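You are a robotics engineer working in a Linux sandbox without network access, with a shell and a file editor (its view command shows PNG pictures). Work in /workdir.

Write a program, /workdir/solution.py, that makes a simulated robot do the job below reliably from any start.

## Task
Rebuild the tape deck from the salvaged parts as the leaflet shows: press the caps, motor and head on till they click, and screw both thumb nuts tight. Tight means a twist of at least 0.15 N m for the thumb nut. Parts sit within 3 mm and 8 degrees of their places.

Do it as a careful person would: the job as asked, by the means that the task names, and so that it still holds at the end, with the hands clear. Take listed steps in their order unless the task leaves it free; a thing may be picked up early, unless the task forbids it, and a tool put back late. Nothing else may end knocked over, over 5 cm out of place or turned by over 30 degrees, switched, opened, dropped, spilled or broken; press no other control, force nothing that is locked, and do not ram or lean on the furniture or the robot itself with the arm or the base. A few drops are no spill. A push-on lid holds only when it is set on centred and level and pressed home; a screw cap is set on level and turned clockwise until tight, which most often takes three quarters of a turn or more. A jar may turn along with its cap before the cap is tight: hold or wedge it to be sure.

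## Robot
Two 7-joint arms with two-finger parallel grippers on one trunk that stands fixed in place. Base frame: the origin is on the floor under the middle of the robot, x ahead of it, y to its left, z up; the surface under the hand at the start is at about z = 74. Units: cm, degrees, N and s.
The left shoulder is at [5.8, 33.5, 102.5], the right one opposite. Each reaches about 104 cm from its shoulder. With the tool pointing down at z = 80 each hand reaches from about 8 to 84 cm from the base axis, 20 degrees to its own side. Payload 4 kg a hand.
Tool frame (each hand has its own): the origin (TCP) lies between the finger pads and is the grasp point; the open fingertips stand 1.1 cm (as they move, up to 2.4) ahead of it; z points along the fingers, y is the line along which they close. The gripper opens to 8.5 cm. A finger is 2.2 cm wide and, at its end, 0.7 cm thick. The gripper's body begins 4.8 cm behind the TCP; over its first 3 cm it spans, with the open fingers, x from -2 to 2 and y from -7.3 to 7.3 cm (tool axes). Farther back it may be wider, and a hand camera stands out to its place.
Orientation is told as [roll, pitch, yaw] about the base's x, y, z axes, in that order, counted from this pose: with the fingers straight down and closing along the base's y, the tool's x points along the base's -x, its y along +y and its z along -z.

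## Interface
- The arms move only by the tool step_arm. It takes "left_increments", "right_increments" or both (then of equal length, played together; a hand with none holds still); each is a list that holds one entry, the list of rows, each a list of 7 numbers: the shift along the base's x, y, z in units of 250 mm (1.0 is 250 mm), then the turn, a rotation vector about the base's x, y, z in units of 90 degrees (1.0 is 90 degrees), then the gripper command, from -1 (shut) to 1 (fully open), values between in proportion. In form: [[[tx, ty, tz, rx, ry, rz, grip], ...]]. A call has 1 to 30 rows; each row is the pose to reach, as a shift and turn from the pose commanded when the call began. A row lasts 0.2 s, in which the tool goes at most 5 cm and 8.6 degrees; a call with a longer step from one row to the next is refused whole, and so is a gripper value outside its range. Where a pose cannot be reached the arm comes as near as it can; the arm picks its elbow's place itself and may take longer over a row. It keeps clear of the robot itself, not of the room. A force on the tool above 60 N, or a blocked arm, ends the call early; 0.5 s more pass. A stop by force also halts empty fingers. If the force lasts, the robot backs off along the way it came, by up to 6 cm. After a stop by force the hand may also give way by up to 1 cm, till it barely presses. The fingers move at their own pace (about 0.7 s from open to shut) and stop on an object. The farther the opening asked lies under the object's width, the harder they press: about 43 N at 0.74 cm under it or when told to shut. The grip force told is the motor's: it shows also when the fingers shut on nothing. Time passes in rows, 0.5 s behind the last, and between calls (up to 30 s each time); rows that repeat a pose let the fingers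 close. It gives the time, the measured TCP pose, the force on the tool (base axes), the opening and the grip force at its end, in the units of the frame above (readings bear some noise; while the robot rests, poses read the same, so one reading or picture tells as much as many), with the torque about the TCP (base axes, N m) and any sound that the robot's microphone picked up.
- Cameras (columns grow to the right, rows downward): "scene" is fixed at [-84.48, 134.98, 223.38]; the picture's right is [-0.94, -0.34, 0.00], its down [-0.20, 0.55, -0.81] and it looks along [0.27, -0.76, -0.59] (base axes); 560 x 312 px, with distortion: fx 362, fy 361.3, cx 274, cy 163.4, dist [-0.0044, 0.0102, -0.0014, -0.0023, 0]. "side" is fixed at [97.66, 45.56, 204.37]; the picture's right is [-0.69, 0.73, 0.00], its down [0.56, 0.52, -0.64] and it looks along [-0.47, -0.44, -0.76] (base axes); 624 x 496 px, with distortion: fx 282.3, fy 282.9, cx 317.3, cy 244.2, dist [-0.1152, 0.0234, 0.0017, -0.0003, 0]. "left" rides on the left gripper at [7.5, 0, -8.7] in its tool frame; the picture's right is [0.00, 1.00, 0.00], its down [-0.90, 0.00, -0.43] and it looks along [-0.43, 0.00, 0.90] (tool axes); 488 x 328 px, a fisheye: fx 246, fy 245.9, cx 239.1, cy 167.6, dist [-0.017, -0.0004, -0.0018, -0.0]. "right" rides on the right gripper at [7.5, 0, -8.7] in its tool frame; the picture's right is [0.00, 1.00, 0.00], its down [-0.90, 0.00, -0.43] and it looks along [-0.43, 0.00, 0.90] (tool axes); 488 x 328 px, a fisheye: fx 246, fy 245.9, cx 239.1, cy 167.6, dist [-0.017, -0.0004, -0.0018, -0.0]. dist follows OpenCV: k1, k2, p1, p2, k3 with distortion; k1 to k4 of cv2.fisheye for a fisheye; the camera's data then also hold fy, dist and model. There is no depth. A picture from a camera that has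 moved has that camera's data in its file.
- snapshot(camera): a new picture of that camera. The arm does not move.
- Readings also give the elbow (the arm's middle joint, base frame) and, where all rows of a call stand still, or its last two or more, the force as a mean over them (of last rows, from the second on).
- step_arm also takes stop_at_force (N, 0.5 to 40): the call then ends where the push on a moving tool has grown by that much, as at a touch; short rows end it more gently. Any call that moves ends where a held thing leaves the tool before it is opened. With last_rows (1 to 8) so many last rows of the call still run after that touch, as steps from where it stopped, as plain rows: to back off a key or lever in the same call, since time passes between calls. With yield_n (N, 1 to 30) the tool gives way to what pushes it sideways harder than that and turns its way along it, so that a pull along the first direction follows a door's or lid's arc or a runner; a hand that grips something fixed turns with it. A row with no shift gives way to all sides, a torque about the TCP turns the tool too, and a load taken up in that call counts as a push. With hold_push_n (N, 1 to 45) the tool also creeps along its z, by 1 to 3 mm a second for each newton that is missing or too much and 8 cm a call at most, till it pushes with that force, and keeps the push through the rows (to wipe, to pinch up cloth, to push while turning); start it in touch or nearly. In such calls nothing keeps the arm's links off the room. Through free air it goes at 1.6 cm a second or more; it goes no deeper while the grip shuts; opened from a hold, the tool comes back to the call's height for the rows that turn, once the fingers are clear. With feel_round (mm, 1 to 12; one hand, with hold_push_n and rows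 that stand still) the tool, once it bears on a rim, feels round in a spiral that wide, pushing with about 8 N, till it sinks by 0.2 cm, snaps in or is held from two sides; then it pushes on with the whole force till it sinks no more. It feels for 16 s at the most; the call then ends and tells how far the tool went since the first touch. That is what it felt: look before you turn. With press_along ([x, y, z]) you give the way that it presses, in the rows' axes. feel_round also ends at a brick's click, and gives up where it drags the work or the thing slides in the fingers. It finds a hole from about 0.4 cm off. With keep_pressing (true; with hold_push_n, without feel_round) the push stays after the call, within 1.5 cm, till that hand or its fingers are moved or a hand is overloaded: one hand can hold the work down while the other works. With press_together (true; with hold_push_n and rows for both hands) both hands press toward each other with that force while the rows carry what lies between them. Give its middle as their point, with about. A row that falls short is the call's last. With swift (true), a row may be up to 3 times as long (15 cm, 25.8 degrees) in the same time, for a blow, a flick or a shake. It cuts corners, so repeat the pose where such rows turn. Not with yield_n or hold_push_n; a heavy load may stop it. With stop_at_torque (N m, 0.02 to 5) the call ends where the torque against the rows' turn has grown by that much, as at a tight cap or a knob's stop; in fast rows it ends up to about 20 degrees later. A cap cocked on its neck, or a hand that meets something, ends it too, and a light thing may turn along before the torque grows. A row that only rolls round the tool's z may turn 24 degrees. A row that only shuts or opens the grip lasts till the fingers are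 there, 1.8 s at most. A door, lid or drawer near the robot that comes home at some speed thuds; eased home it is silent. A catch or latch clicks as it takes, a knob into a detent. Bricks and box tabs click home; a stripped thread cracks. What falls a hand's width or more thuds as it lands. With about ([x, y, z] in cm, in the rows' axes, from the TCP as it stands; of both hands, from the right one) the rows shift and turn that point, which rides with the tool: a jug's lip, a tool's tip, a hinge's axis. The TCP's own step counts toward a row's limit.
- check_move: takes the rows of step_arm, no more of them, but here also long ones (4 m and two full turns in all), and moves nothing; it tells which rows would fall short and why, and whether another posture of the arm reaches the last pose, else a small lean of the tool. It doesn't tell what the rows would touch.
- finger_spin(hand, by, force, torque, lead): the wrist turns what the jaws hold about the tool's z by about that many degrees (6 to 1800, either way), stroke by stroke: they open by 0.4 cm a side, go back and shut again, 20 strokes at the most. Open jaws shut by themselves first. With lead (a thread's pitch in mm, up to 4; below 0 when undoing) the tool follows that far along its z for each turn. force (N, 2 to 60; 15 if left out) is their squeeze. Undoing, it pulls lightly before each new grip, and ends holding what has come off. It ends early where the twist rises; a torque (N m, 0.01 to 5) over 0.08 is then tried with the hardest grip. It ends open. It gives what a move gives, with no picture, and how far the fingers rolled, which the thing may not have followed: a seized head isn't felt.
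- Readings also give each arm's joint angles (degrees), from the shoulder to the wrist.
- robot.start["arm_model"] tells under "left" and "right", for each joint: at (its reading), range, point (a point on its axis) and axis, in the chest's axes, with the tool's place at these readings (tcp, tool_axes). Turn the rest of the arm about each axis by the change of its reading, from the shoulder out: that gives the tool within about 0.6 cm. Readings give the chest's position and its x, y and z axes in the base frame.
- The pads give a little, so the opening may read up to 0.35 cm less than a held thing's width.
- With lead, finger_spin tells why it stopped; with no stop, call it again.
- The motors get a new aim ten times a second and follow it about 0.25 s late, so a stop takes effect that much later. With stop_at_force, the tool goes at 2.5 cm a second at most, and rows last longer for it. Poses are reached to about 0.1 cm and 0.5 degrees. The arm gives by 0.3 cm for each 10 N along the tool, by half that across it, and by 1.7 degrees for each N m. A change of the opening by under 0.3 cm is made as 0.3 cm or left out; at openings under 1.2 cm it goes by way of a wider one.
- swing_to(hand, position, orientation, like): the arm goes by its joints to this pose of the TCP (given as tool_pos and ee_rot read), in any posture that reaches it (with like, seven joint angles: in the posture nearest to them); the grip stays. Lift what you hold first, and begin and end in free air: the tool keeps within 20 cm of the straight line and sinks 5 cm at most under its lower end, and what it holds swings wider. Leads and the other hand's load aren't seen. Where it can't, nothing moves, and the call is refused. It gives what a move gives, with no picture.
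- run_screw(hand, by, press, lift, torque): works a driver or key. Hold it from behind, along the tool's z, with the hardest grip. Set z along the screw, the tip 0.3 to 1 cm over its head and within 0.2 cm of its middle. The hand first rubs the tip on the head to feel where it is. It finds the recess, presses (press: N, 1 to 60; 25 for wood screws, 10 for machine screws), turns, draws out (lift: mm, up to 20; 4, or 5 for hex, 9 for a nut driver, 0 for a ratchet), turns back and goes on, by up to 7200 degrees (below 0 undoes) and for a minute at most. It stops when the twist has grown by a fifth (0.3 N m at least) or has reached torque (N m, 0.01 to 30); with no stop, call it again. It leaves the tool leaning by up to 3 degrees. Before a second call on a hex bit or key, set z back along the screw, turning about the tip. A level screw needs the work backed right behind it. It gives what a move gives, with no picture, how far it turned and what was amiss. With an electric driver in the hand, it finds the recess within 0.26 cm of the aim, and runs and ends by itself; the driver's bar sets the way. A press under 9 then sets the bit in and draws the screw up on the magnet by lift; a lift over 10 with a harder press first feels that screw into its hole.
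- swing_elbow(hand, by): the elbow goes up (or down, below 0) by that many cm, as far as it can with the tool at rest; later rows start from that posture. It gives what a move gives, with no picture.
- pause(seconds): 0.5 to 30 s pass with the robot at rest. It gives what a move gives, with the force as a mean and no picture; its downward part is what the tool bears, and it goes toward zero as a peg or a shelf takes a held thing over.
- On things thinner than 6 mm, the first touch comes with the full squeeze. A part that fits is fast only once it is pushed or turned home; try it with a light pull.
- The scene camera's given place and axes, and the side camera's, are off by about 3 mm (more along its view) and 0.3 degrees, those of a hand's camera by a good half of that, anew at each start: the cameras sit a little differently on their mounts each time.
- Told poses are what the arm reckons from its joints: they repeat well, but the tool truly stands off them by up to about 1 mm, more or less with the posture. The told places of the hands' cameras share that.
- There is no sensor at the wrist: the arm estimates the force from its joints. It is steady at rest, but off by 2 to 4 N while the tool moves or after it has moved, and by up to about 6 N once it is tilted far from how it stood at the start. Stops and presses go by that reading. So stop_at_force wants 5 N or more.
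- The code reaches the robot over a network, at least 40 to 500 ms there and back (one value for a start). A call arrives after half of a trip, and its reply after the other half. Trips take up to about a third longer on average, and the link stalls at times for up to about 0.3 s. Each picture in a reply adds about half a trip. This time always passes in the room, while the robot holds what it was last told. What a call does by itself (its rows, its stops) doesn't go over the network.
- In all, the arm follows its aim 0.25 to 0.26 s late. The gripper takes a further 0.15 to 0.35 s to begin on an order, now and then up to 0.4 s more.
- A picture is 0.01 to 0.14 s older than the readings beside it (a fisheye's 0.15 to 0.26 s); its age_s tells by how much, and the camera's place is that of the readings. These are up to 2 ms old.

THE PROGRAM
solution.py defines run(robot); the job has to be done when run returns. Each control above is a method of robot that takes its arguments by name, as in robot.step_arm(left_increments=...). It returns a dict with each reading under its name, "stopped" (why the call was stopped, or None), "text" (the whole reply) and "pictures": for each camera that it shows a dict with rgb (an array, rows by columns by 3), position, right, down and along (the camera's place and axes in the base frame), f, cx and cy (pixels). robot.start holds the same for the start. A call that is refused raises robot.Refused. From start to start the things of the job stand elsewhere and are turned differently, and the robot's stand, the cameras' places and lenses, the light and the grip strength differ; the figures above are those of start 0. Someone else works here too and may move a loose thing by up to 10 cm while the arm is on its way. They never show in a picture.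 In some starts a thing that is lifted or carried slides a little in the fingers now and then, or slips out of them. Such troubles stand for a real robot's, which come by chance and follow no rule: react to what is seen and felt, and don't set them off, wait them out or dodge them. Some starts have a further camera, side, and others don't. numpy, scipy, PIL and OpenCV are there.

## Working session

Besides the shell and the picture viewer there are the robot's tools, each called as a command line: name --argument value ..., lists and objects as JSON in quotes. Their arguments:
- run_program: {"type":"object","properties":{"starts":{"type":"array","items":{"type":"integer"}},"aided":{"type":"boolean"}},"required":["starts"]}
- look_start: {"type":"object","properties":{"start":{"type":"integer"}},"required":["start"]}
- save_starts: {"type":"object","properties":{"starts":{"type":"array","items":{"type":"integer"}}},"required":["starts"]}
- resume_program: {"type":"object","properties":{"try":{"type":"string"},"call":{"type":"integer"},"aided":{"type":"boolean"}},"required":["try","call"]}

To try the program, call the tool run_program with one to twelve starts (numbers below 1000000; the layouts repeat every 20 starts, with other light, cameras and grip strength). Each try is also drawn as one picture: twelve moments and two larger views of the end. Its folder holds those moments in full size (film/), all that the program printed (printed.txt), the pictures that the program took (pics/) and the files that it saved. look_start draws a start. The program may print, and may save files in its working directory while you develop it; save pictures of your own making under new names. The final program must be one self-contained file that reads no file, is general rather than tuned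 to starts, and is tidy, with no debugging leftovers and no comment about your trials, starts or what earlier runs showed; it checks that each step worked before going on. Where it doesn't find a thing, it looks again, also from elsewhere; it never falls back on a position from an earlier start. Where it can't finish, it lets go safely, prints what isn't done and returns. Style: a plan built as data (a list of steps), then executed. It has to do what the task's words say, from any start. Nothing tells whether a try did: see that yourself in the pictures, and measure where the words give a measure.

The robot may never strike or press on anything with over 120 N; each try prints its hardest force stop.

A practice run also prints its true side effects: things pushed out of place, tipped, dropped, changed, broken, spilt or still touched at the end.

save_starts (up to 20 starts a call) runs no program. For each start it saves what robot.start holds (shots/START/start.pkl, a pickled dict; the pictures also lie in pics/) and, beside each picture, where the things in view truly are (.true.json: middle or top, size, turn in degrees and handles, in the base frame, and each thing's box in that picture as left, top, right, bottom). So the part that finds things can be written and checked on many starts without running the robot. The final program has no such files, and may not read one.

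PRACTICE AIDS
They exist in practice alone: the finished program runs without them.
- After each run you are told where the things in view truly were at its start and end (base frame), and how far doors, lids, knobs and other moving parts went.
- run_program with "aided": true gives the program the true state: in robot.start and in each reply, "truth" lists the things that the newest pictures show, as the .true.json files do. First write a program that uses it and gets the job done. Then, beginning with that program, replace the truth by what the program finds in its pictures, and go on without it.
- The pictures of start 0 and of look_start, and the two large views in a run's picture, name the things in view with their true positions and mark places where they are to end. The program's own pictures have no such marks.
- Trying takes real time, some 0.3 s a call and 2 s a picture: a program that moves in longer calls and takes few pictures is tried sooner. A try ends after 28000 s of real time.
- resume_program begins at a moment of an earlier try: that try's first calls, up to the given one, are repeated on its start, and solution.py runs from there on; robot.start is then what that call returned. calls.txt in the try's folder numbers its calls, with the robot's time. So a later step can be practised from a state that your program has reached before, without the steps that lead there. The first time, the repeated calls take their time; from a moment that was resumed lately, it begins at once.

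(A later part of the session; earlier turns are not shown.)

run_program --starts '[0,6,11,15,16,3]' --aided true

```text
start 0: the program ran to its end; ended at 2103 s after 927 calls; force stops 0; side effects: none; picture: runs/017_start0/film.png
truly, at the start (base frame, cm): reel table middle [75.7, 16.1, 75.1], turned -100.0 degrees; idler gear middle [46.5, 18.4, 75.0], turned -99.0 degrees; guide roller middle [46.6, -17.0, 75.2], turned 2.0 degrees; reel table middle [55.1, 45.6, 75.1], turned 100.0 degrees; idler gear middle [51.8, 33.3, 75.0], turned 48.0 degrees; guide roller middle [44.1, -26.2, 75.2], turned 83.0 degrees; cam gear middle [53.1, 24.2, 75.0], turned 92.0 degrees; capstan flywheel middle [59.0, -27.9, 75.1], turned -60.0 degrees; pinch roller middle [56.9, -38.0, 75.0], turned -31.0 degrees; lower drum middle [48.4, 0.5, 74.9], turned 85.0 degrees; upper drum middle [75.8, -21.1, 74.8], turned -11.0 degrees; cross brace middle [72.5, 34.0, 75.8], turned -90.0 degrees; loading motor middle [66.7, 40.2, 75.2], turned 113.0 degrees; audio head middle [44.6, -8.7, 74.8], turned -3.0 degrees; drum cap middle [48.4, 10.2, 74.7], turned -37.0 degrees; reel cap middle [45.9, 48.2, 74.6], turned -59.0 degrees
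truly, at the end (base frame, cm): reel table middle [58.0, 11.2, 77.7], turned -130.0 degrees; idler gear middle [58.1, 6.8, 77.6], turned -101.0 degrees; guide roller middle [63.9, 10.8, 77.8], turned 2.0 degrees; reel table middle [58.0, -1.2, 77.7], turned 102.0 degrees; idler gear middle [58.0, 3.2, 77.6], turned 49.0 degrees; cam gear middle [67.4, 14.5, 77.6], turned 98.0 degrees; capstan flywheel middle [67.6, -5.0, 77.7], turned -45.0 degrees; pinch roller middle [62.5, -4.8, 77.6], turned 30.0 degrees; lower drum middle [66.5, 5.5, 77.5], turned 145.0 degrees; upper drum middle [66.5, 5.5, 79.2], turned 1.0 degrees; cross brace middle [58.1, 4.9, 81.0], turned -90.0 degrees; loading motor middle [62.0, 15.5, 78.4], turned -56.0 degrees; drum cap middle [66.4, 5.5, 80.8], turned -37.0 degrees; thumb nut middle [49.6, -17.3, 74.7], turned 45.0 degrees; thumb nut middle [58.0, 16.8, 82.2], turned 150.0 degrees
[438] guide roller: the fingers did not close on it
[444] guide roller: it is not where it was
[650] thumb nut: it did not go home
[652] left hand: it slipped out of the fingers
[691] thumb nut: it did not go on
[719] thumb nut: it did not go on
[747] thumb nut: it did not go on
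[775] thumb nut: it did not go on
[803] thumb nut: it did not go on
[831] thumb nut: it did not go on
[859] thumb nut: it did not go on
[887] thumb nut: it did not go on
[915] thumb nut: it did not go on
[923] Stopped at the thumb nut: too many setbacks
[927] Not done: thumb nut, thumb nut
[927] pics 109 cpu 69 real 1446

start 6: the program ran to its end; ended at 1976 s after 852 calls; force stops 0; side effects: none; picture: runs/017_start6/film.png
truly, at the start (base frame, cm): reel table middle [42.6, 17.3, 75.1], turned 30.0 degrees; idler gear middle [90.9, 23.5, 75.0], turned -81.0 degrees; guide roller middle [79.9, -7.4, 75.2], turned 121.0 degrees; reel table middle [57.3, 27.8, 75.1], turned -121.0 degrees; idler gear middle [77.2, 17.3, 75.0], turned -10.0 degrees; guide roller middle [66.9, -28.8, 75.2], turned -120.0 degrees; cam gear middle [60.2, 39.8, 75.0], turned -162.0 degrees; capstan flywheel middle [48.4, -18.3, 75.1], turned -86.0 degrees; pinch roller middle [74.2, -35.5, 75.0], turned 114.0 degrees; lower drum middle [67.3, -21.9, 74.9], turned -14.0 degrees; upper drum middle [44.5, -5.5, 74.8], turned -173.0 degrees; cross brace middle [72.5, 29.0, 75.8], turned -90.0 degrees; loading motor middle [79.2, 9.4, 75.2], turned 80.0 degrees; audio head middle [63.6, -16.0, 74.8], turned -172.0 degrees; drum cap middle [43.1, 10.5, 74.7], turned 16.0 degrees; reel cap middle [48.8, 29.7, 74.6], turned 39.0 degrees
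truly, at the end (base frame, cm): reel table middle [58.0, 6.2, 77.7], turned 30.0 degrees; idler gear middle [58.0, -1.8, 77.6], turned -111.0 degrees; guide roller middle [63.8, -4.8, 77.8], turned 123.0 degrees; reel table middle [58.0, -6.2, 77.7], turned -123.0 degrees; idler gear middle [58.0, 1.8, 77.6], turned -12.0 degrees; guide roller middle [63.8, 5.8, 77.8], turned -120.0 degrees; cam gear middle [67.4, 9.5, 77.6], turned -163.0 degrees; capstan flywheel middle [67.6, -9.9, 77.7], turned -85.0 degrees; pinch roller middle [62.6, -9.8, 77.6], turned 174.0 degrees; lower drum middle [66.4, 0.5, 77.5], turned -45.0 degrees; upper drum middle [66.5, 0.5, 79.2], turned -172.0 degrees; cross brace middle [57.9, 0.1, 81.0], turned -90.0 degrees; loading motor middle [62.0, 10.5, 78.4], turned -139.0 degrees; audio head middle [68.2, -4.8, 77.9], turned -89.0 degrees; drum cap middle [66.4, 0.5, 80.8], turned 16.0 degrees; thumb nut middle [58.0, -11.8, 82.1], turned 110.0 degrees
[424] audio head: it did not go on
[452] audio head: it did not go on
[497] audio head: it did not go home
[529] audio head: it did not go on
[852] The tape deck is rebuilt.
[852] pics 98 cpu 81 real 1331

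start 11: the program ran to its end; ended at 1641 s after 686 calls; force stops 0; side effects: none; picture: runs/017_start11/film.png
truly, at the start (base frame, cm): reel table middle [59.9, 26.8, 75.1], turned -78.0 degrees; idler gear middle [50.7, 30.3, 75.0], turned 1.0 degrees; guide roller middle [52.4, -32.7, 75.2], turned 38.0 degrees; reel table middle [40.7, 27.0, 75.1], turned 99.0 degrees; idler gear middle [39.4, 36.7, 75.0], turned -19.0 degrees; guide roller middle [68.7, -1.2, 75.2], turned 23.0 degrees; cam gear middle [45.6, 41.6, 75.0], turned 178.0 degrees; capstan flywheel middle [66.1, -17.8, 75.1], turned 31.0 degrees; pinch roller middle [57.7, -29.3, 75.0], turned 107.0 degrees; lower drum middle [56.5, -17.1, 74.9], turned 161.0 degrees; upper drum middle [39.8, -38.3, 74.8], turned -168.0 degrees; cross brace middle [67.5, 34.0, 75.8], turned -90.0 degrees; loading motor middle [68.7, 15.2, 75.2], turned 68.0 degrees; audio head middle [71.6, -25.4, 74.8], turned 104.0 degrees; drum cap middle [64.3, -24.7, 74.7], turned 42.0 degrees; reel cap middle [74.7, 30.8, 74.6], turned -129.0 degrees
truly, at the end (base frame, cm): reel table middle [53.0, 11.2, 77.7], turned -77.0 degrees; idler gear middle [53.0, 6.8, 77.6], turned 1.0 degrees; guide roller middle [58.8, 0.2, 77.8], turned 40.0 degrees; reel table middle [53.0, -1.2, 77.7], turned 98.0 degrees; idler gear middle [53.0, 3.2, 77.6], turned -20.0 degrees; cam gear middle [62.5, 14.5, 77.6], turned 179.0 degrees; capstan flywheel middle [62.6, -5.0, 77.7], turned 31.0 degrees; pinch roller middle [57.5, -4.7, 77.6], turned 51.0 degrees; lower drum middle [61.4, 5.5, 77.5], turned 102.0 degrees; upper drum middle [61.5, 5.5, 79.2], turned 120.0 degrees; cross brace middle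 [53.1, 5.0, 81.0], turned -90.0 degrees; loading motor middle [57.0, 15.5, 78.4], turned 107.0 degrees; audio head middle [63.2, 0.2, 77.9], turned -90.0 degrees; reel cap middle [53.0, 11.2, 79.5], turned -128.0 degrees; thumb nut middle [53.0, -6.8, 82.1], turned 62.0 degrees; reel cap middle [53.0, -1.2, 79.5], turned 32.0 degrees
[434] guide roller: it is not where it was
[495] upper drum: stopped in row 4 (right hand): the held thing left the tool; the commanded pose is now the measured one
[496] right hand: it slipped out of the fingers
[686] The tape deck is rebuilt.
[686] pics 87 cpu 63 real 1080

start 15: the program ran to its end; ended at 2155 s after 931 calls; force stops 0; side effects: none; picture: runs/017_start15/film.png
truly, at the start (base frame, cm): reel table middle [43.6, 19.6, 75.1], turned -161.0 degrees; idler gear middle [78.5, 16.8, 75.0], turned 44.0 degrees; guide roller middle [63.4, -49.3, 75.2], turned 157.0 degrees; reel table middle [33.3, 18.5, 75.1], turned -87.0 degrees; idler gear middle [53.3, 17.5, 75.0], turned -108.0 degrees; guide roller middle [63.8, -26.2, 75.2], turned 166.0 degrees; cam gear middle [39.3, 32.3, 75.0], turned 99.0 degrees; capstan flywheel middle [44.4, -38.9, 75.1], turned -39.0 degrees; pinch roller middle [45.6, -24.2, 75.0], turned 45.0 degrees; lower drum middle [58.9, -37.1, 74.9], turned 135.0 degrees; upper drum middle [34.6, -56.0, 74.8], turned 78.0 degrees; cross brace middle [62.5, 24.0, 75.8], turned -90.0 degrees; loading motor middle [64.0, -0.7, 75.2], turned 33.0 degrees; audio head middle [36.2, -40.4, 74.8], turned -151.0 degrees; drum cap middle [35.7, -14.5, 74.7], turned -76.0 degrees; reel cap middle [39.0, -5.7, 74.6], turned 6.0 degrees
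truly, at the end (base frame, cm): reel table middle [48.1, -11.2, 77.7], turned -140.0 degrees; idler gear middle [48.0, -6.8, 77.6], turned 44.0 degrees; guide roller middle [53.9, -9.7, 77.8], turned 157.0 degrees; reel table middle [48.0, 1.3, 77.7], turned -117.0 degrees; idler gear middle [48.1, -3.2, 77.6], turned -110.0 degrees; guide roller middle [53.8, 0.9, 77.8], turned 165.0 degrees; cam gear middle [57.4, 4.5, 77.6], turned 97.0 degrees; capstan flywheel middle [57.7, -14.9, 77.7], turned -25.0 degrees; pinch roller middle [52.6, -14.8, 77.6], turned 106.0 degrees; lower drum middle [56.4, -4.5, 77.5], turned 135.0 degrees; upper drum middle [56.4, -4.4, 79.2], turned 76.0 degrees; cross brace middle [48.1, -5.0, 81.0], turned -90.0 degrees; loading motor middle [52.0, 5.5, 78.4], turned 106.0 degrees; audio head middle [58.2, -9.8, 77.9], turned 90.0 degrees; drum cap middle [56.4, -4.5, 80.8], turned -77.0 degrees; thumb nut middle [48.0, 6.8, 82.5], turned 146.0 degrees
[151] reel table: it slipped out of the fingers
[654] thumb nut: it did not go home
[656] right hand: it slipped out of the fingers
[675] thumb nut: it did not go on
[703] thumb nut: it did not go on
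[732] thumb nut: it did not go on
[760] thumb nut: it did not go on
[763] right hand: it slipped out of the fingers
[815] thumb nut: it did not go on
[845] thumb nut: it did not go on
[874] thumb nut: it did not go on
[895] thumb nut: it slipped out of the fingers
[919] thumb nut: it did not go on
[927] Stopped at the thumb nut: too many setbacks
[931] Not done: thumb nut, thumb nut
[931] pics 114 cpu 93 real 1482

start 16: the program ran to its end; ended at 1803 s after 751 calls; force stops 0; side effects: none; picture: runs/017_start16/film.png
truly, at the start (base frame, cm): reel table middle [55.4, 27.1, 75.1], turned 171.0 degrees; idler gear middle [43.1, 39.4, 75.0], turned -92.0 degrees; guide roller middle [33.1, -7.2, 75.2], turned -47.0 degrees; reel table middle [36.9, 19.8, 75.1], turned -82.0 degrees; idler gear middle [66.0, 12.5, 75.0], turned -149.0 degrees; guide roller middle [47.9, -30.6, 75.2], turned 158.0 degrees; cam gear middle [51.4, 35.6, 75.0], turned 39.0 degrees; capstan flywheel middle [61.1, -41.6, 75.1], turned 124.0 degrees; pinch roller middle [53.5, -17.6, 75.0], turned -49.0 degrees; lower drum middle [43.9, -23.5, 74.9], turned -108.0 degrees; upper drum middle [35.6, 1.1, 74.8], turned -23.0 degrees; cross brace middle [62.5, 29.0, 75.8], turned -90.0 degrees; loading motor middle [33.9, 12.6, 75.2], turned 85.0 degrees; audio head middle [67.5, -5.0, 74.8], turned 96.0 degrees; drum cap middle [37.3, -15.9, 74.7], turned 133.0 degrees; reel cap middle [47.9, 27.1, 74.6], turned -170.0 degrees
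truly, at the end (base frame, cm): reel table middle [48.0, 6.2, 77.7], turned 171.0 degrees; idler gear middle [48.1, 1.8, 77.6], turned -93.0 degrees; guide roller middle [53.8, 5.8, 77.8], turned -47.0 degrees; reel table middle [48.0, -6.1, 77.7], turned -82.0 degrees; idler gear middle [48.0, -1.8, 77.6], turned -114.0 degrees; guide roller middle [53.8, -4.7, 77.8], turned 159.0 degrees; cam gear middle [57.4, 9.5, 77.6], turned 40.0 degrees; capstan flywheel middle [57.6, -9.9, 77.7], turned 158.0 degrees; pinch roller middle [52.5, -9.7, 77.6], turned 26.0 degrees; lower drum middle [56.4, 0.5, 77.5], turned -135.0 degrees; upper drum middle [56.4, 0.6, 79.2], turned -23.0 degrees; cross brace middle [48.0, 0.1, 81.0], turned -90.0 degrees; loading motor middle [52.0, 10.5, 78.4], turned -149.0 degrees; audio head middle [58.2, -4.8, 77.9], turned -90.0 degrees; drum cap middle [56.4, 0.5, 80.8], turned 133.0 degrees; thumb nut middle [48.0, -11.8, 82.1], turned -118.0 degrees
[84] idler gear: the fingers did not close on it
[90] idler gear: it is not where it was
[377] audio head: it did not go on
[408] audio head: it did not go on
[641] thumb nut: it slipped out of the fingers
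[650] thumb nut: it slipped out of the fingers
[751] The tape deck is rebuilt.
[751] pics 96 cpu 60 real 1183

start 3: the program ran to its end; ended at 1885 s after 776 calls; force stops 0; side effects: none; picture: runs/017_start3/film.png
truly, at the start (base frame, cm): reel table middle [35.1, 32.6, 75.1], turned -32.0 degrees; idler gear middle [31.9, -3.9, 75.0], turned -109.0 degrees; guide roller middle [35.6, -17.0, 75.2], turned -93.0 degrees; reel table middle [44.8, 30.9, 75.1], turned -69.0 degrees; idler gear middle [40.9, 46.0, 75.0], turned 174.0 degrees; guide roller middle [34.5, -13.1, 75.2], turned 68.0 degrees; cam gear middle [32.2, 43.0, 75.0], turned -29.0 degrees; capstan flywheel middle [30.4, -39.0, 75.1], turned 58.0 degrees; pinch roller middle [41.7, -13.1, 75.0], turned -105.0 degrees; lower drum middle [55.2, -17.1, 74.9], turned -162.0 degrees; upper drum middle [66.3, -21.1, 74.8], turned 73.0 degrees; cross brace middle [57.5, 34.0, 75.8], turned -90.0 degrees; loading motor middle [52.9, 48.6, 75.2], turned -64.0 degrees; audio head middle [30.8, 4.1, 74.8], turned -44.0 degrees; drum cap middle [57.7, -30.4, 74.7], turned -12.0 degrees; reel cap middle [60.5, 5.6, 74.6], turned 61.0 degrees
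truly, at the end (base frame, cm): reel table middle [43.0, -1.1, 77.7], turned -52.0 degrees; idler gear middle [43.0, 6.8, 77.6], turned -112.0 degrees; guide roller middle [48.8, 0.3, 77.8], turned -93.0 degrees; reel table middle [43.0, 11.2, 77.7], turned -68.0 degrees; idler gear middle [43.0, 3.2, 77.6], turned 174.0 degrees; guide roller middle [48.8, 10.8, 77.8], turned 68.0 degrees; cam gear middle [52.4, 14.5, 77.6], turned -24.0 degrees; capstan flywheel middle [52.6, -5.0, 77.7], turned 90.0 degrees; pinch roller middle [47.5, -4.8, 77.6], turned -166.0 degrees; lower drum middle [51.4, 5.5, 77.5], turned -150.0 degrees; upper drum middle [51.4, 5.5, 79.2], turned 73.0 degrees; cross brace middle [43.0, 5.0, 81.0], turned -90.0 degrees; loading motor middle [47.0, 15.5, 78.4], turned 116.0 degrees; audio head middle [53.2, 0.2, 77.9], turned -90.0 degrees; drum cap middle [51.4, 5.5, 80.8], turned -11.0 degrees; thumb nut middle [43.0, 16.8, 82.1], turned -7.0 degrees
[220] reel cap: the fingers did not close on it
[226] reel cap: it is not where it was
[680] thumb nut: it did not go home
[682] right hand: it slipped out of the fingers
[773] Stopped at the thumb nut: it was not found
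[776] Not done: thumb nut
[776] pics 112 cpu 65 real 1243
```

```bash
cd /workdir/runs; for s in 0 15 3; do echo "== $s"; awk '/plan thumb nut/{f=1} f' 017_start$s/trace.txt | cut -c1-330 | head -32; done
```

```text
== 0
594 plan thumb nut at [78.3  -1.17 74.69] lean 0: right stage pick (-150, 15) held [-0.19  0.    2.86] open 4.0 put (-150, 15) [46.64  2.35 76.81] cruise 85.8 5.5s
602 plan thumb nut at [78.29 -1.36 74.69] lean 0: right stage pick (-150, 15) held [-0.19  0.    2.86] open 4.0 put (-150, 15) [46.64  2.35 76.81] cruise 85.8 5.5s
611 plan thumb nut at [47.03  2.64 74.69] lean 0: left final pick (0, 0) held [0.   0.   2.73] open 4.0 put (30, 0) [58.13 17.03 84.02] cruise 87.3 0.2s
619 plan thumb nut at [47.19  2.61 74.69] lean 0: left final pick (0, 0) held [0.   0.   2.73] open 4.0 put (30, 0) [58.13 17.03 84.02] cruise 87.3 0.2s
623    in hand [-0.02  0.16  0.  ] from [-0.04  0.    2.71] w 2.45
627    in hand [-0.09 -0.04  0.  ] from [-0.05  0.16  2.71] w 2.45
632    seated d=[-0.05 -0.24  0.68] F=[ 0.8 -2.8 -1.2] 
633    # finger_spin None ['fingers rolled: 780.0', 'strokes: 5']
634    # finger_spin None ['fingers rolled: 720.0', 'strokes: 5']
635    # finger_spin the twist at the wrist rose to the torque asked for ['fingers rolled: 656.0', 'strokes: 6', 'stopped: the twist at the wrist rose to the torque asked for']
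640    push 20 F=[-5.8  2.3 20.4] 
641    push 32 F=[-9.1  4.2 32. ] 
642    push 45 F=[-13.1   6.2  45.4] 
645    pressed proud=0.21 
649    # finger_spin None ['fingers rolled: -851.0', 'strokes: 6']
650 !! thumb nut: it did not go home
652    # step_arm stopped in row 3 (left hand): the held thing left the tool; the commanded pose is now the measured one []
652 !! left hand: it slipped out of the fingers
652 plan thumb nut at [ 46.05 -41.97  74.69] lean 0: right stage pick (30, 0) held [0.   0.   2.73] open 4.0 put (60, 0) [ 49.62 -17.37  76.73] cruise 78.7 0.8s
659 plan thumb nut at [ 46.24 -41.95  74.69] lean 0: right stage pick (30, 0) held [0.   0.   2.73] open 4.0 put (60, 0) [ 49.62 -17.37  76.73] cruise 78.7 0.6s
668 plan thumb nut at [ 49.54 -17.41  74.69] lean 0: left final pick (30, 0) held [0.   0.   2.73] open 4.0 put (30, 0) [58.13 17.03 84.02] cruise 87.3 0.1s
676 plan thumb nut at [ 49.64 -17.49  74.69] lean 0: left final pick (30, 0) held [0.   0.   2.73] open 4.0 put (30, 0) [58.13 17.03 84.02] cruise 87.3 0.1s
680    in hand [-0.03  0.13  0.  ] from [-0.02  0.02  2.65] w 2.48
684    in hand [-0.02  0.    0.  ] from [-0.03  0.15  2.65] w 2.48
690    # step_arm None ['the left tool went since the first touch: [-0.21, 0.04, -0.03]']
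690    push 10 F=[ 0.6 -2.9  4.6] 
691 !! thumb nut: it did not go on
699 plan thumb nut at [ 49.57 -17.34  74.69] lean 0: left final pick (75, 0) held [0.   0.   2.73] open 4.0 put (75, 0) [58.13 17.03 84.02] cruise 87.3 0.1s
704 plan thumb nut at [ 49.55 -17.42  74.69] lean 0: left final pick (75, 0) held [0.   0.   2.73] open 4.0 put (75, 0) [58.13 17.03 84.02] cruise 87.3 0.1s
708    in hand [-0.03  0.03  0.  ] from [ 0.01 -0.01  2.72] w 2.48
712    in hand [0.04 0.02 0.  ] from [0.   0.01 2.72] w 2.48
718    # step_arm None ['the left tool went since the first touch: [0.96, 0.37, -0.01]']
== 15
611 plan thumb nut at [ 51.42 -27.86  74.7 ] lean 0: right final pick (45, 0) held [0.   0.   2.73] open 4.0 put (90, 0) [47.99  6.9  84.03] cruise 87.3 0.2s
619 plan thumb nut at [ 51.58 -27.86  74.7 ] lean 0: right final pick (45, 0) held [0.   0.   2.73] open 4.0 put (90, 0) [47.99  6.9  84.03] cruise 87.3 0.2s
624    in hand [0.   0.11 0.  ] from [-0.03  0.02  2.73] w 2.43
628    in hand [-0.06 -0.02  0.  ] from [-0.03  0.13  2.73] w 2.43
634    # step_arm stopped in row 3 (right hand): it sank and bears again, or is held from two sides; the commanded pose is now the measured one ['the right tool went since the first touch: [-0.1, -0.2, -0.51]']
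634    push 10 F=[ 1.  -0.4  0.8] 
635    seated d=[ 0.01 -0.21  0.69] F=[ 0.6 -1.1  0.7] 
636    # finger_spin None ['fingers rolled: 770.0', 'strokes: 5']
637    # finger_spin None ['fingers rolled: 720.0', 'strokes: 5']
638    # finger_spin the twist at the wrist rose to the torque asked for ['fingers rolled: 656.0', 'strokes: 6', 'stopped: the twist at the wrist rose to the torque asked for']
643    push 20 F=[-2.3 -4.1 20.2] 
644    push 32 F=[-5.  -7.1 31. ] 
645    push 45 F=[-8.9 -9.6 46. ] 
648    pressed proud=0.20 
653    # finger_spin None ['fingers rolled: -851.0', 'strokes: 6']
654 !! thumb nut: it did not go home
656    # step_arm stopped in row 3 (right hand): the held thing left the tool; the commanded pose is now the measured one []
656 !! right hand: it slipped out of the fingers
656 plan thumb nut at [ 56.67 -27.14  74.7 ] lean 0: right final pick (45, 0) held [0.   0.   2.73] open 4.0 put (90, 0) [47.99  6.9  84.03] cruise 87.3 0.2s
660 plan thumb nut at [ 56.59 -27.14  74.7 ] lean 0: right final pick (45, 0) held [0.   0.   2.73] open 4.0 put (90, 0) [47.99  6.9  84.03] cruise 87.3 0.2s
664    in hand [-0.02  0.15 -0.  ] from [ 0.03 -0.01  2.65] w 2.43
668    in hand [-0.06 -0.01  0.  ] from [0.02 0.14 2.65] w 2.43
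674    # step_arm None ['the right tool went since the first touch: [0.04, 0.03, -0.02]']
674    push 10 F=[ 1.4 -1.2  7.1] 
675 !! thumb nut: it did not go on
683 plan thumb nut at [ 56.54 -27.02  74.7 ] lean 0: right final pick (90, 0) held [0.   0.   2.73] open 4.0 put (90, 0) [47.99  6.9  84.03] cruise 87.3 0.1s
688 plan thumb nut at [ 56.47 -27.13  74.7 ] lean 0: right final pick (90, 0) held [0.   0.   2.73] open 4.0 put (90, 0) [47.99  6.9  84.03] cruise 87.3 0.1s
692    in hand [-0.07  0.06  0.  ] from [ 0.03 -0.03  2.78] w 2.49
696    in hand [0.03 0.06 0.  ] from [-0.    0.04  2.78] w 2.49
702    # step_arm None ['the right tool went since the first touch: [0.4, -0.24, 0.04]']
702    push 10 F=[2.7 1.9 7.6] 
703 !! thumb nut: it did not go on
== 3
607 plan thumb nut at [ 63.54 -31.47  74.69] lean 0: right final pick (90, 0) held [0.   0.   2.73] open 4.0 put (90, 0) [43.08 16.92 84.02] cruise 87.3 0.5s
614 plan thumb nut at [ 63.45 -31.38  74.69] lean 0: right final pick (90, 0) held [0.   0.   2.73] open 4.0 put (90, 0) [43.08 16.92 84.02] cruise 87.3 0.2s
618    in hand [-0.04 -0.02  0.  ] from [0.04 0.   2.7 ] w 2.49
622    in hand [ 0.02  0.02 -0.  ] from [ 0.02 -0.02  2.7 ] w 2.49
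628    # step_arm stopped in row 3 (right hand): it sank and bears again, or is held from two sides; the commanded pose is now the measured one ['the right tool went since the first touch: [-0.07, -0.19, -0.49]']
628    push 10 F=[-1.6 -0.1  2.2] 
629    seated d=[-0.09 -0.11  0.56] F=[-1.4 -0.1  2.1] 
630    # finger_spin None ['fingers rolled: 760.0', 'strokes: 5']
631    # finger_spin None ['fingers rolled: 720.0', 'strokes: 5']
632    # finger_spin the twist at the wrist rose to the torque asked for ['fingers rolled: 656.0', 'strokes: 6', 'stopped: the twist at the wrist rose to the torque asked for']
637    push 20 F=[-4.9 -4.5 19.8] 
638    push 32 F=[-6.4 -7.2 32.2] 
639    push 45 F=[ -9.3 -11.1  45.5] 
642    pressed proud=0.20 
642 plan thumb nut at [ 38.24 -42.26  74.69] lean 0: right final pick (150, 0) held [0.   0.   2.73] open 4.0 put (150, 0) [43.08 -6.88 84.02] cruise 87.3 0.2s
646 plan thumb nut at [ 38.25 -42.1   74.69] lean 0: right final pick (150, 0) held [0.   0.   2.73] open 4.0 put (150, 0) [43.08 -6.88 84.02] cruise 87.3 0.2s
651    in hand [-0.01  0.07  0.  ] from [ 0.   -0.03  2.75] w 2.49
655    in hand [-0.02 -0.01 -0.  ] from [-0.    0.04  2.75] w 2.49
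661    # step_arm stopped in row 3 (right hand): it sank and bears again, or is held from two sides; the commanded pose is now the measured one ['the right tool went since the first touch: [-0.28, 0.06, -0.51]']
661    push 10 F=[0.6 1.  2.7] 
662    seated d=[-0.2   0.2   0.69] F=[0.4 1.  2.3] 
663    # finger_spin None ['fingers rolled: 870.0', 'strokes: 6']
664    # finger_spin None ['fingers rolled: 720.0', 'strokes: 5']
665    # finger_spin the twist at the wrist rose to the torque asked for ['fingers rolled: 553.0', 'strokes: 6', 'stopped: the twist at the wrist rose to the torque asked for']
670    push 20 F=[-6.  -2.  19.8] 
671    push 32 F=[-7.8 -2.  31.2] 
672    push 45 F=[-10.8  -3.9  45. ] 
675    pressed proud=0.21 
679    # finger_spin None ['fingers rolled: -821.0', 'strokes: 6']
680 !! thumb nut: it did not go home
682    # step_arm stopped in row 3 (right hand): the held thing left the tool; the commanded pose is now the measured one []
682 !! right hand: it slipped out of the fingers
```

```bash
cd /workdir/runs; for s in 6 11 16; do echo "== $s"; awk '/plan thumb nut/{f=1} f' 017_start$s/trace.txt | cut -c1-260 | grep -v plan| head -32; done
```

```text
== 6
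778    in hand [-0.04  0.06 -0.  ] from [ 0.05 -0.02  2.77] w 2.48
782    in hand [-0.07  0.03  0.  ] from [0.03 0.04 2.77] w 2.48
788    # step_arm stopped in row 3 (right hand): it sank and bears again, or is held from two sides; the commanded pose is now the measured one ['the right tool went since the first touch: [0.04, -0.25, -0.51]']
788    push 10 F=[ 1.4 -1.7  1.2] 
789    seated d=[-0.01 -0.26  0.72] F=[ 1.3 -1.6  1.8] 
790    # finger_spin None ['fingers rolled: 970.0', 'strokes: 6']
791    # finger_spin None ['fingers rolled: 900.0', 'strokes: 6']
792    # finger_spin the twist at the wrist rose to the torque asked for ['fingers rolled: 286.0', 'strokes: 4', 'stopped: the twist at the wrist rose to the torque asked for']
797    push 20 F=[-5.1 -7.4 20. ] 
798    push 32 F=[ -9.9 -10.5  32.8] 
799    push 45 F=[-12.4 -12.2  44.7] 
802    pressed proud=0.20 
825    in hand [ 0.01 -0.16  0.  ] from [-0.    0.02  2.72] w 2.44
829    in hand [0.02 0.04 0.  ] from [ 0.   -0.14  2.72] w 2.44
835    # step_arm stopped in row 3 (right hand): it sank and bears again, or is held from two sides; the commanded pose is now the measured one ['the right tool went since the first touch: [-0.12, 0.13, -0.52]']
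835    push 10 F=[ 1.1 -1.   0.7] 
836    seated d=[-0.15 -0.03  0.68] F=[ 0.7 -1.   1.3] 
837    # finger_spin None ['fingers rolled: 870.0', 'strokes: 6']
838    # finger_spin None ['fingers rolled: 720.0', 'strokes: 5']
839    # finger_spin the twist at the wrist rose to the torque asked for ['fingers rolled: 553.0', 'strokes: 6', 'stopped: the twist at the wrist rose to the torque asked for']
844    push 20 F=[-6.1 -2.7 20.2] 
845    push 32 F=[-9.8 -4.4 31.6] 
846    push 45 F=[-13.8  -6.   44.3] 
849    pressed proud=0.19 
852 !! The tape deck is rebuilt.
852 !! pics 98 cpu 81 real 1331
== 11
626    in hand [0.01 0.03 0.  ] from [-0.04  0.    2.76] w 2.4
630    in hand [-0.02  0.04 -0.  ] from [-0.04  0.03  2.76] w 2.4
636    # step_arm stopped in row 3 (right hand): it sank and bears again, or is held from two sides; the commanded pose is now the measured one ['the right tool went since the first touch: [0.02, -0.1, -0.52]']
636    push 10 F=[-0.2  1.4  1.5] 
637    seated d=[-0.01 -0.17  0.68] F=[-0.2  1.4  1.6] 
638    # finger_spin None ['fingers rolled: 1010.0', 'strokes: 6']
639    # finger_spin None ['fingers rolled: 890.0', 'strokes: 6']
640    # finger_spin the twist at the wrist rose to the torque asked for ['fingers rolled: 245.0', 'strokes: 4', 'stopped: the twist at the wrist rose to the torque asked for']
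645    push 20 F=[-5.1 -5.2 20.1] 
646    push 32 F=[-8.2 -8.6 31.6] 
647    push 45 F=[-11.8 -12.9  45.3] 
650    pressed proud=0.20 
659    in hand [-0.    0.12  0.  ] from [-0.01 -0.04  2.68] w 2.49
663    in hand [-0.    0.06  0.  ] from [-0.01  0.09  2.68] w 2.49
667    # step_arm stopped in row 3 (right hand): it sank and bears again, or is held from two sides; the commanded pose is now the measured one ['the right tool went since the first touch: [-0.08, 0.0, -0.48]']
667    push 10 F=[-1.2 -1.2  2.6] 
668    seated d=[-0.13  0.09  0.63] F=[-1.1 -1.3  2.7] 
669    # finger_spin None ['fingers rolled: 930.0', 'strokes: 6']
670    # finger_spin None ['fingers rolled: 720.0', 'strokes: 5']
671    # finger_spin the twist at the wrist rose to the torque asked for ['fingers rolled: 502.0', 'strokes: 5', 'stopped: the twist at the wrist rose to the torque asked for']
678    push 20 F=[-4.6 -5.1 19.7] 
679    push 32 F=[-8.4 -7.  32.8] 
680    push 45 F=[-12.2  -6.5  44.7] 
683    pressed proud=0.20 
686 !! The tape deck is rebuilt.
686 !! pics 87 cpu 63 real 1080
== 16
640    in hand [-0.03  0.11 -0.  ] from [-0.05 -0.03  2.68] w 2.48
641    # step_arm stopped in row 5 (right hand): the held thing left the tool; the commanded pose is now the measured one ['heard: thud']
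641 !! thumb nut: it slipped out of the fingers
649    in hand [-0.03  0.08  0.  ] from [-0.01  0.05  2.82] w 2.48
650    # step_arm stopped in row 5 (right hand): the held thing left the tool; the commanded pose is now the measured one []
650 !! thumb nut: it slipped out of the fingers
654    look_at [ 47.05 -36.47  74.02] 17 [ 48.69 -33.62  90.97]
662    in hand [0.05 0.02 0.  ] from [-0.01 -0.02  2.66] w 2.48
666    in hand [ 0.05 -0.03  0.  ] from [0.01 0.01 2.66] w 2.48
669    # step_arm stopped in row 3 (right hand): it sank and bears again, or is held from two sides; the commanded pose is now the measured one ['the right tool went since the first touch: [-0.13, -0.1, -0.51]']
669    push 10 F=[ 1.1 -1.1 -0.2] 
670    seated d=[-0.07 -0.04  0.61] F=[ 0.9 -1.2  0.1] 
671    # finger_spin None ['fingers rolled: 780.0', 'strokes: 5']
672    # finger_spin None ['fingers rolled: 720.0', 'strokes: 5']
673    # finger_spin the twist at the wrist rose to the torque asked for ['fingers rolled: 656.0', 'strokes: 6', 'stopped: the twist at the wrist rose to the torque asked for']
678    push 20 F=[-3.3 -5.6 20.6] 
679    push 32 F=[-6.1 -8.7 32.1] 
680    push 45 F=[ -8.3 -12.3  45.9] 
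683    pressed proud=0.19 
726    in hand [-0.05  0.08 -0.  ] from [-0.02 -0.08  2.7 ] w 2.44
730    in hand [0.01 0.04 0.  ] from [-0.04 -0.    2.7 ] w 2.4
735    seated d=[-0.03  0.11  0.66] F=[1.1 2.4 0.9] 
736    # finger_spin None ['fingers rolled: 810.0', 'strokes: 6']
737    # finger_spin None ['fingers rolled: 720.0', 'strokes: 5']
738    # finger_spin the twist at the wrist rose to the torque asked for ['fingers rolled: 630.0', 'strokes: 6', 'stopped: the twist at the wrist rose to the torque asked for']
743    push 20 F=[-5.9 -3.7 18.9] 
744    push 32 F=[-9.  -5.2 32.2] 
745    push 45 F=[-10.9  -6.9  45. ] 
748    pressed proud=0.18 
751 !! The tape deck is rebuilt.
751 !! pics 96 cpu 60 real 1183
```

```bash
cd /workdir/runs; for s in 6 16 0 3 11 15; do echo "== $s"; awk '/plan audio head/{f=1} /plan pinch/{f=0} f' 017_start$s/trace.txt | cut -c1-250 | sed 's/stopped in row . (.* hand): it sank and bears again, or is held from two sides; the commanded pose is now the measured one/SANK/' | awk '/plan/{last=$0; next} {if(last) print last; last=""; print}'; done
```

```text
== 6
409 plan audio head at [ 51.87 -24.74  75.28] lean 0: right final pick (-71, 0) held [0.   0.   3.42] open 3.1 put (-90, 0) [68.12 -4.79 80.  ] cruise 84.3 0.1s
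413    in hand [-0.05  0.09  0.  ] from [-0.05 -0.05  3.44] w 1.59
417    in hand [-0.01 -0.3   0.  ] from [-0.08  0.04  3.44] w 1.59
423    # step_arm SANK ['the right tool went since the first touch: [-0.15, -0.04, -0.07]']
423    push 10 F=[ 0.8 -1.7 -0.2] 
424 !! audio head: it did not go on
437 plan audio head at [ 51.9  -24.8   75.28] lean 0: right final pick (-160, 0) held [0.   0.   3.42] open 3.1 put (-180, 0) [68.12 -4.79 80.  ] cruise 84.3 0.1s
441    in hand [-0.02 -0.18  0.  ] from [0.05 0.05 3.4 ] w 1.59
445    in hand [-0.05 -0.21  0.  ] from [ 0.04 -0.13  3.4 ] w 1.59
451    # step_arm SANK ['the right tool went since the first touch: [-0.09, 0.19, -0.18]']
451    push 10 F=[ 1.  -1.4 -1.3] 
452 !! audio head: it did not go on
465 plan audio head at [ 51.99 -24.55  75.28] lean 0: right final pick (110, 0) held [0.   0.   3.42] open 3.1 put (90, 0) [68.12 -4.79 80.  ] cruise 84.3 0.1s
471    in hand [-0.01 -0.    0.  ] from [-0.03 -0.03  3.47] w 1.59
475    in hand [ 0.02 -0.01  0.  ] from [-0.03 -0.04  3.47] w 1.59
481    # step_arm None ['the right tool went since the first touch: [0.19, 0.03, -0.13]']
481    push 10 F=[-7.   6.1  8.9] 
482    seated d=[0.17 0.13 0.4 ] F=[1.9 1.3 0.6] 
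488    push 20 F=[-4.6 -2.8 20.7] 
489    push 32 F=[-8.7 -4.8 32.8] 
490    push 45 F=[-13.1  -6.6  45.6] 
493    pressed proud=0.29 snap
497 !! audio head: it did not go home
499    # step_arm None ['heard: pop']
512 plan audio head at [ 52.01 -24.52  75.28] lean 0: right final pick (22, 0) held [0.   0.   3.42] open 3.1 put (90, 0) [68.12 -4.79 80.  ] cruise 84.3 0.1s
518    in hand [-0.06  0.13  0.  ] from [ 0.   -0.03  3.47] w 1.59
522    in hand [-0.01  0.05  0.  ] from [-0.03  0.11  3.47] w 1.59
528    # step_arm SANK ['the right tool went since the first touch: [-0.18, -0.1, -0.06]']
528    push 10 F=[-0.9 -1.7  1.7] 
529 !! audio head: it did not go on
542 plan audio head at [ 52.03 -24.26  75.28] lean 0: right final pick (112, 0) held [0.   0.   3.42] open 3.1 put (90, 0) [68.12 -4.79 80.  ] cruise 84.3 0.1s
546    in hand [0.   0.01 0.  ] from [ 0.04 -0.08  3.44] w 1.59
550    in hand [ 0.02  0.1  -0.  ] from [ 0.04 -0.06  3.44] w 1.59
556    # step_arm None ['the right tool went since the first touch: [-0.04, 0.04, -0.15]']
556    push 10 F=[1.7 0.7 6.8] 
557    seated d=[-0.07  0.22  0.37] F=[ 0.5  2.4 -0.5] 
563    push 20 F=[-2.  -3.1 19.6] 
564    push 32 F=[-11.8  -6.4  32.4] snap
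567    pressed proud=-0.01 snap
== 16
361 plan audio head at [71.87 24.97 75.32] lean 0: left final pick (-105, 0) held [0.   0.   3.42] open 3.1 put (-90, 0) [58.21 -4.83 80.04] cruise 82.8 0.1s
366    in hand [-0.01 -0.06  0.  ] from [0.   0.02 3.43] w 1.6
370    in hand [-0.   -0.32  0.  ] from [-0.   -0.03  3.43] w 1.6
376    # step_arm None ['the left tool went since the first touch: [-0.33, 0.03, -0.14]']
376    push 10 F=[14.5 -0.3  3.5] 
377 !! audio head: it did not go on
390 plan audio head at [71.76 25.05 75.32] lean 0: left final pick (165, 0) held [0.   0.   3.42] open 3.1 put (-180, 0) [58.21 -4.83 80.04] cruise 82.8 0.1s
397    in hand [0.04 0.06 0.  ] from [ 0.01 -0.01  3.38] w 1.6
401    in hand [-0.01  0.   -0.  ] from [0.03 0.05 3.38] w 1.6
407    # step_arm SANK ['the left tool went since the first touch: [-0.17, 0.11, -0.09]']
407    push 10 F=[1.5 1.3 2. ] 
408 !! audio head: it did not go on
421 plan audio head at [71.85 24.95 75.32] lean 0: left final pick (76, 0) held [0.   0.   3.42] open 3.1 put (90, 0) [58.21 -4.83 80.04] cruise 82.8 0.1s
426    in hand [0.04 0.17 0.  ] from [ 0.07 -0.09  3.38] w 1.6
430    in hand [0.01 0.25 0.  ] from [0.09 0.08 3.38] w 1.6
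436    # step_arm None ['the left tool went since the first touch: [-0.25, 0.12, -0.15]']
436    push 10 F=[ 1.5  0.4 12.4] 
437    seated d=[-0.02  0.24  0.33] F=[0.4 1.9 0.7] 
444    push 20 F=[-3.1  4.4 19.9] 
445    push 32 F=[-10.1   8.2  32.2] snap
447    pressed proud=-0.05 snap
== 0
338 plan audio head at [ 57.14 -22.28  74.79] lean 90: right stage pick (117, -25) held [-1.52  0.    3.12] open 3.1 put (117, 65) [ 66.13 -25.42  76.68] cruise 79.0 1.1s
345    # step_arm None ['the right wrist leant on something, up to 13 N']
346    # step_arm None ['the right wrist leant on something, up to 14 N']
347    # step_arm None ['the right wrist leant on something, up to 14 N']
353 plan audio head at [ 67.35 -27.28  75.29] lean 0: right final pick (118, 0) held [0.   0.   3.42] open 3.1 put (90, 0) [68.32  0.23 80.  ] cruise 84.3 0.1s
357    in hand [-0.1  -0.12  0.  ] from [-0.   -0.02  3.46] w 1.6
361    in hand [-0.08 -0.04  0.  ] from [-0.05 -0.13  3.46] w 1.6
366    seated d=[-0.2  -0.01  0.4 ] F=[1.2 1.  1. ] 
372    push 20 F=[-4.7 -2.1 19.6] snap
374    pressed proud=0.00 snap
== 3
398 plan audio head at [ 47.24 -20.03  75.29] lean 0: right final pick (-63, 0) held [0.   0.   3.42] open 3.1 put (-90, 0) [53.28  0.12 80.  ] cruise 84.3 0.1s
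402    in hand [-0.01  0.03  0.  ] from [0.01 0.02 3.47] w 1.59
406    in hand [ 0.03 -0.02 -0.  ] from [0.   0.05 3.47] w 1.59
411    seated d=[-0.09 -0.01  0.42] F=[ 2.2  0.2 -0.7] 
418    push 20 F=[-4.7 -4.2 20.7] snap
420    pressed proud=-0.01 snap
== 11
362 plan audio head at [ 72.29 -27.41  75.34] lean 0: right final pick (-117, 0) held [0.   0.   3.42] open 3.1 put (-90, 0) [63.37  0.23 80.05] cruise 84.4 0.1s
366    in hand [-0.02  0.14  0.  ] from [ 0.   -0.01  3.39] w 1.59
370    in hand [-0.07  0.21  0.  ] from [-0.    0.12  3.39] w 1.59
375    seated d=[-0.18  0.04  0.37] F=[ 1.  1. -1.] 
381    push 20 F=[-5.9 -3.4 19.5] snap
383    pressed proud=0.04 snap
== 15
413 plan audio head at [ 44.45 -44.92  75.3 ] lean 0: right final pick (44, 0) held [0.   0.   3.42] open 3.1 put (90, 0) [58.21 -9.89 80.01] cruise 84.3 0.1s
417    in hand [-0.02  0.06  0.  ] from [ 0.01 -0.01  3.39] w 1.59
421    in hand [-0.01 -0.01  0.  ] from [-0.    0.06  3.39] w 1.59
426    seated d=[0.05 0.09 0.41] F=[0.9 0.8 0.3] 
432    push 20 F=[-1.8 -1.8 20. ] 
433    push 32 F=[-10.5  -5.8  31.8] snap
435    pressed proud=-0.05 snap
```

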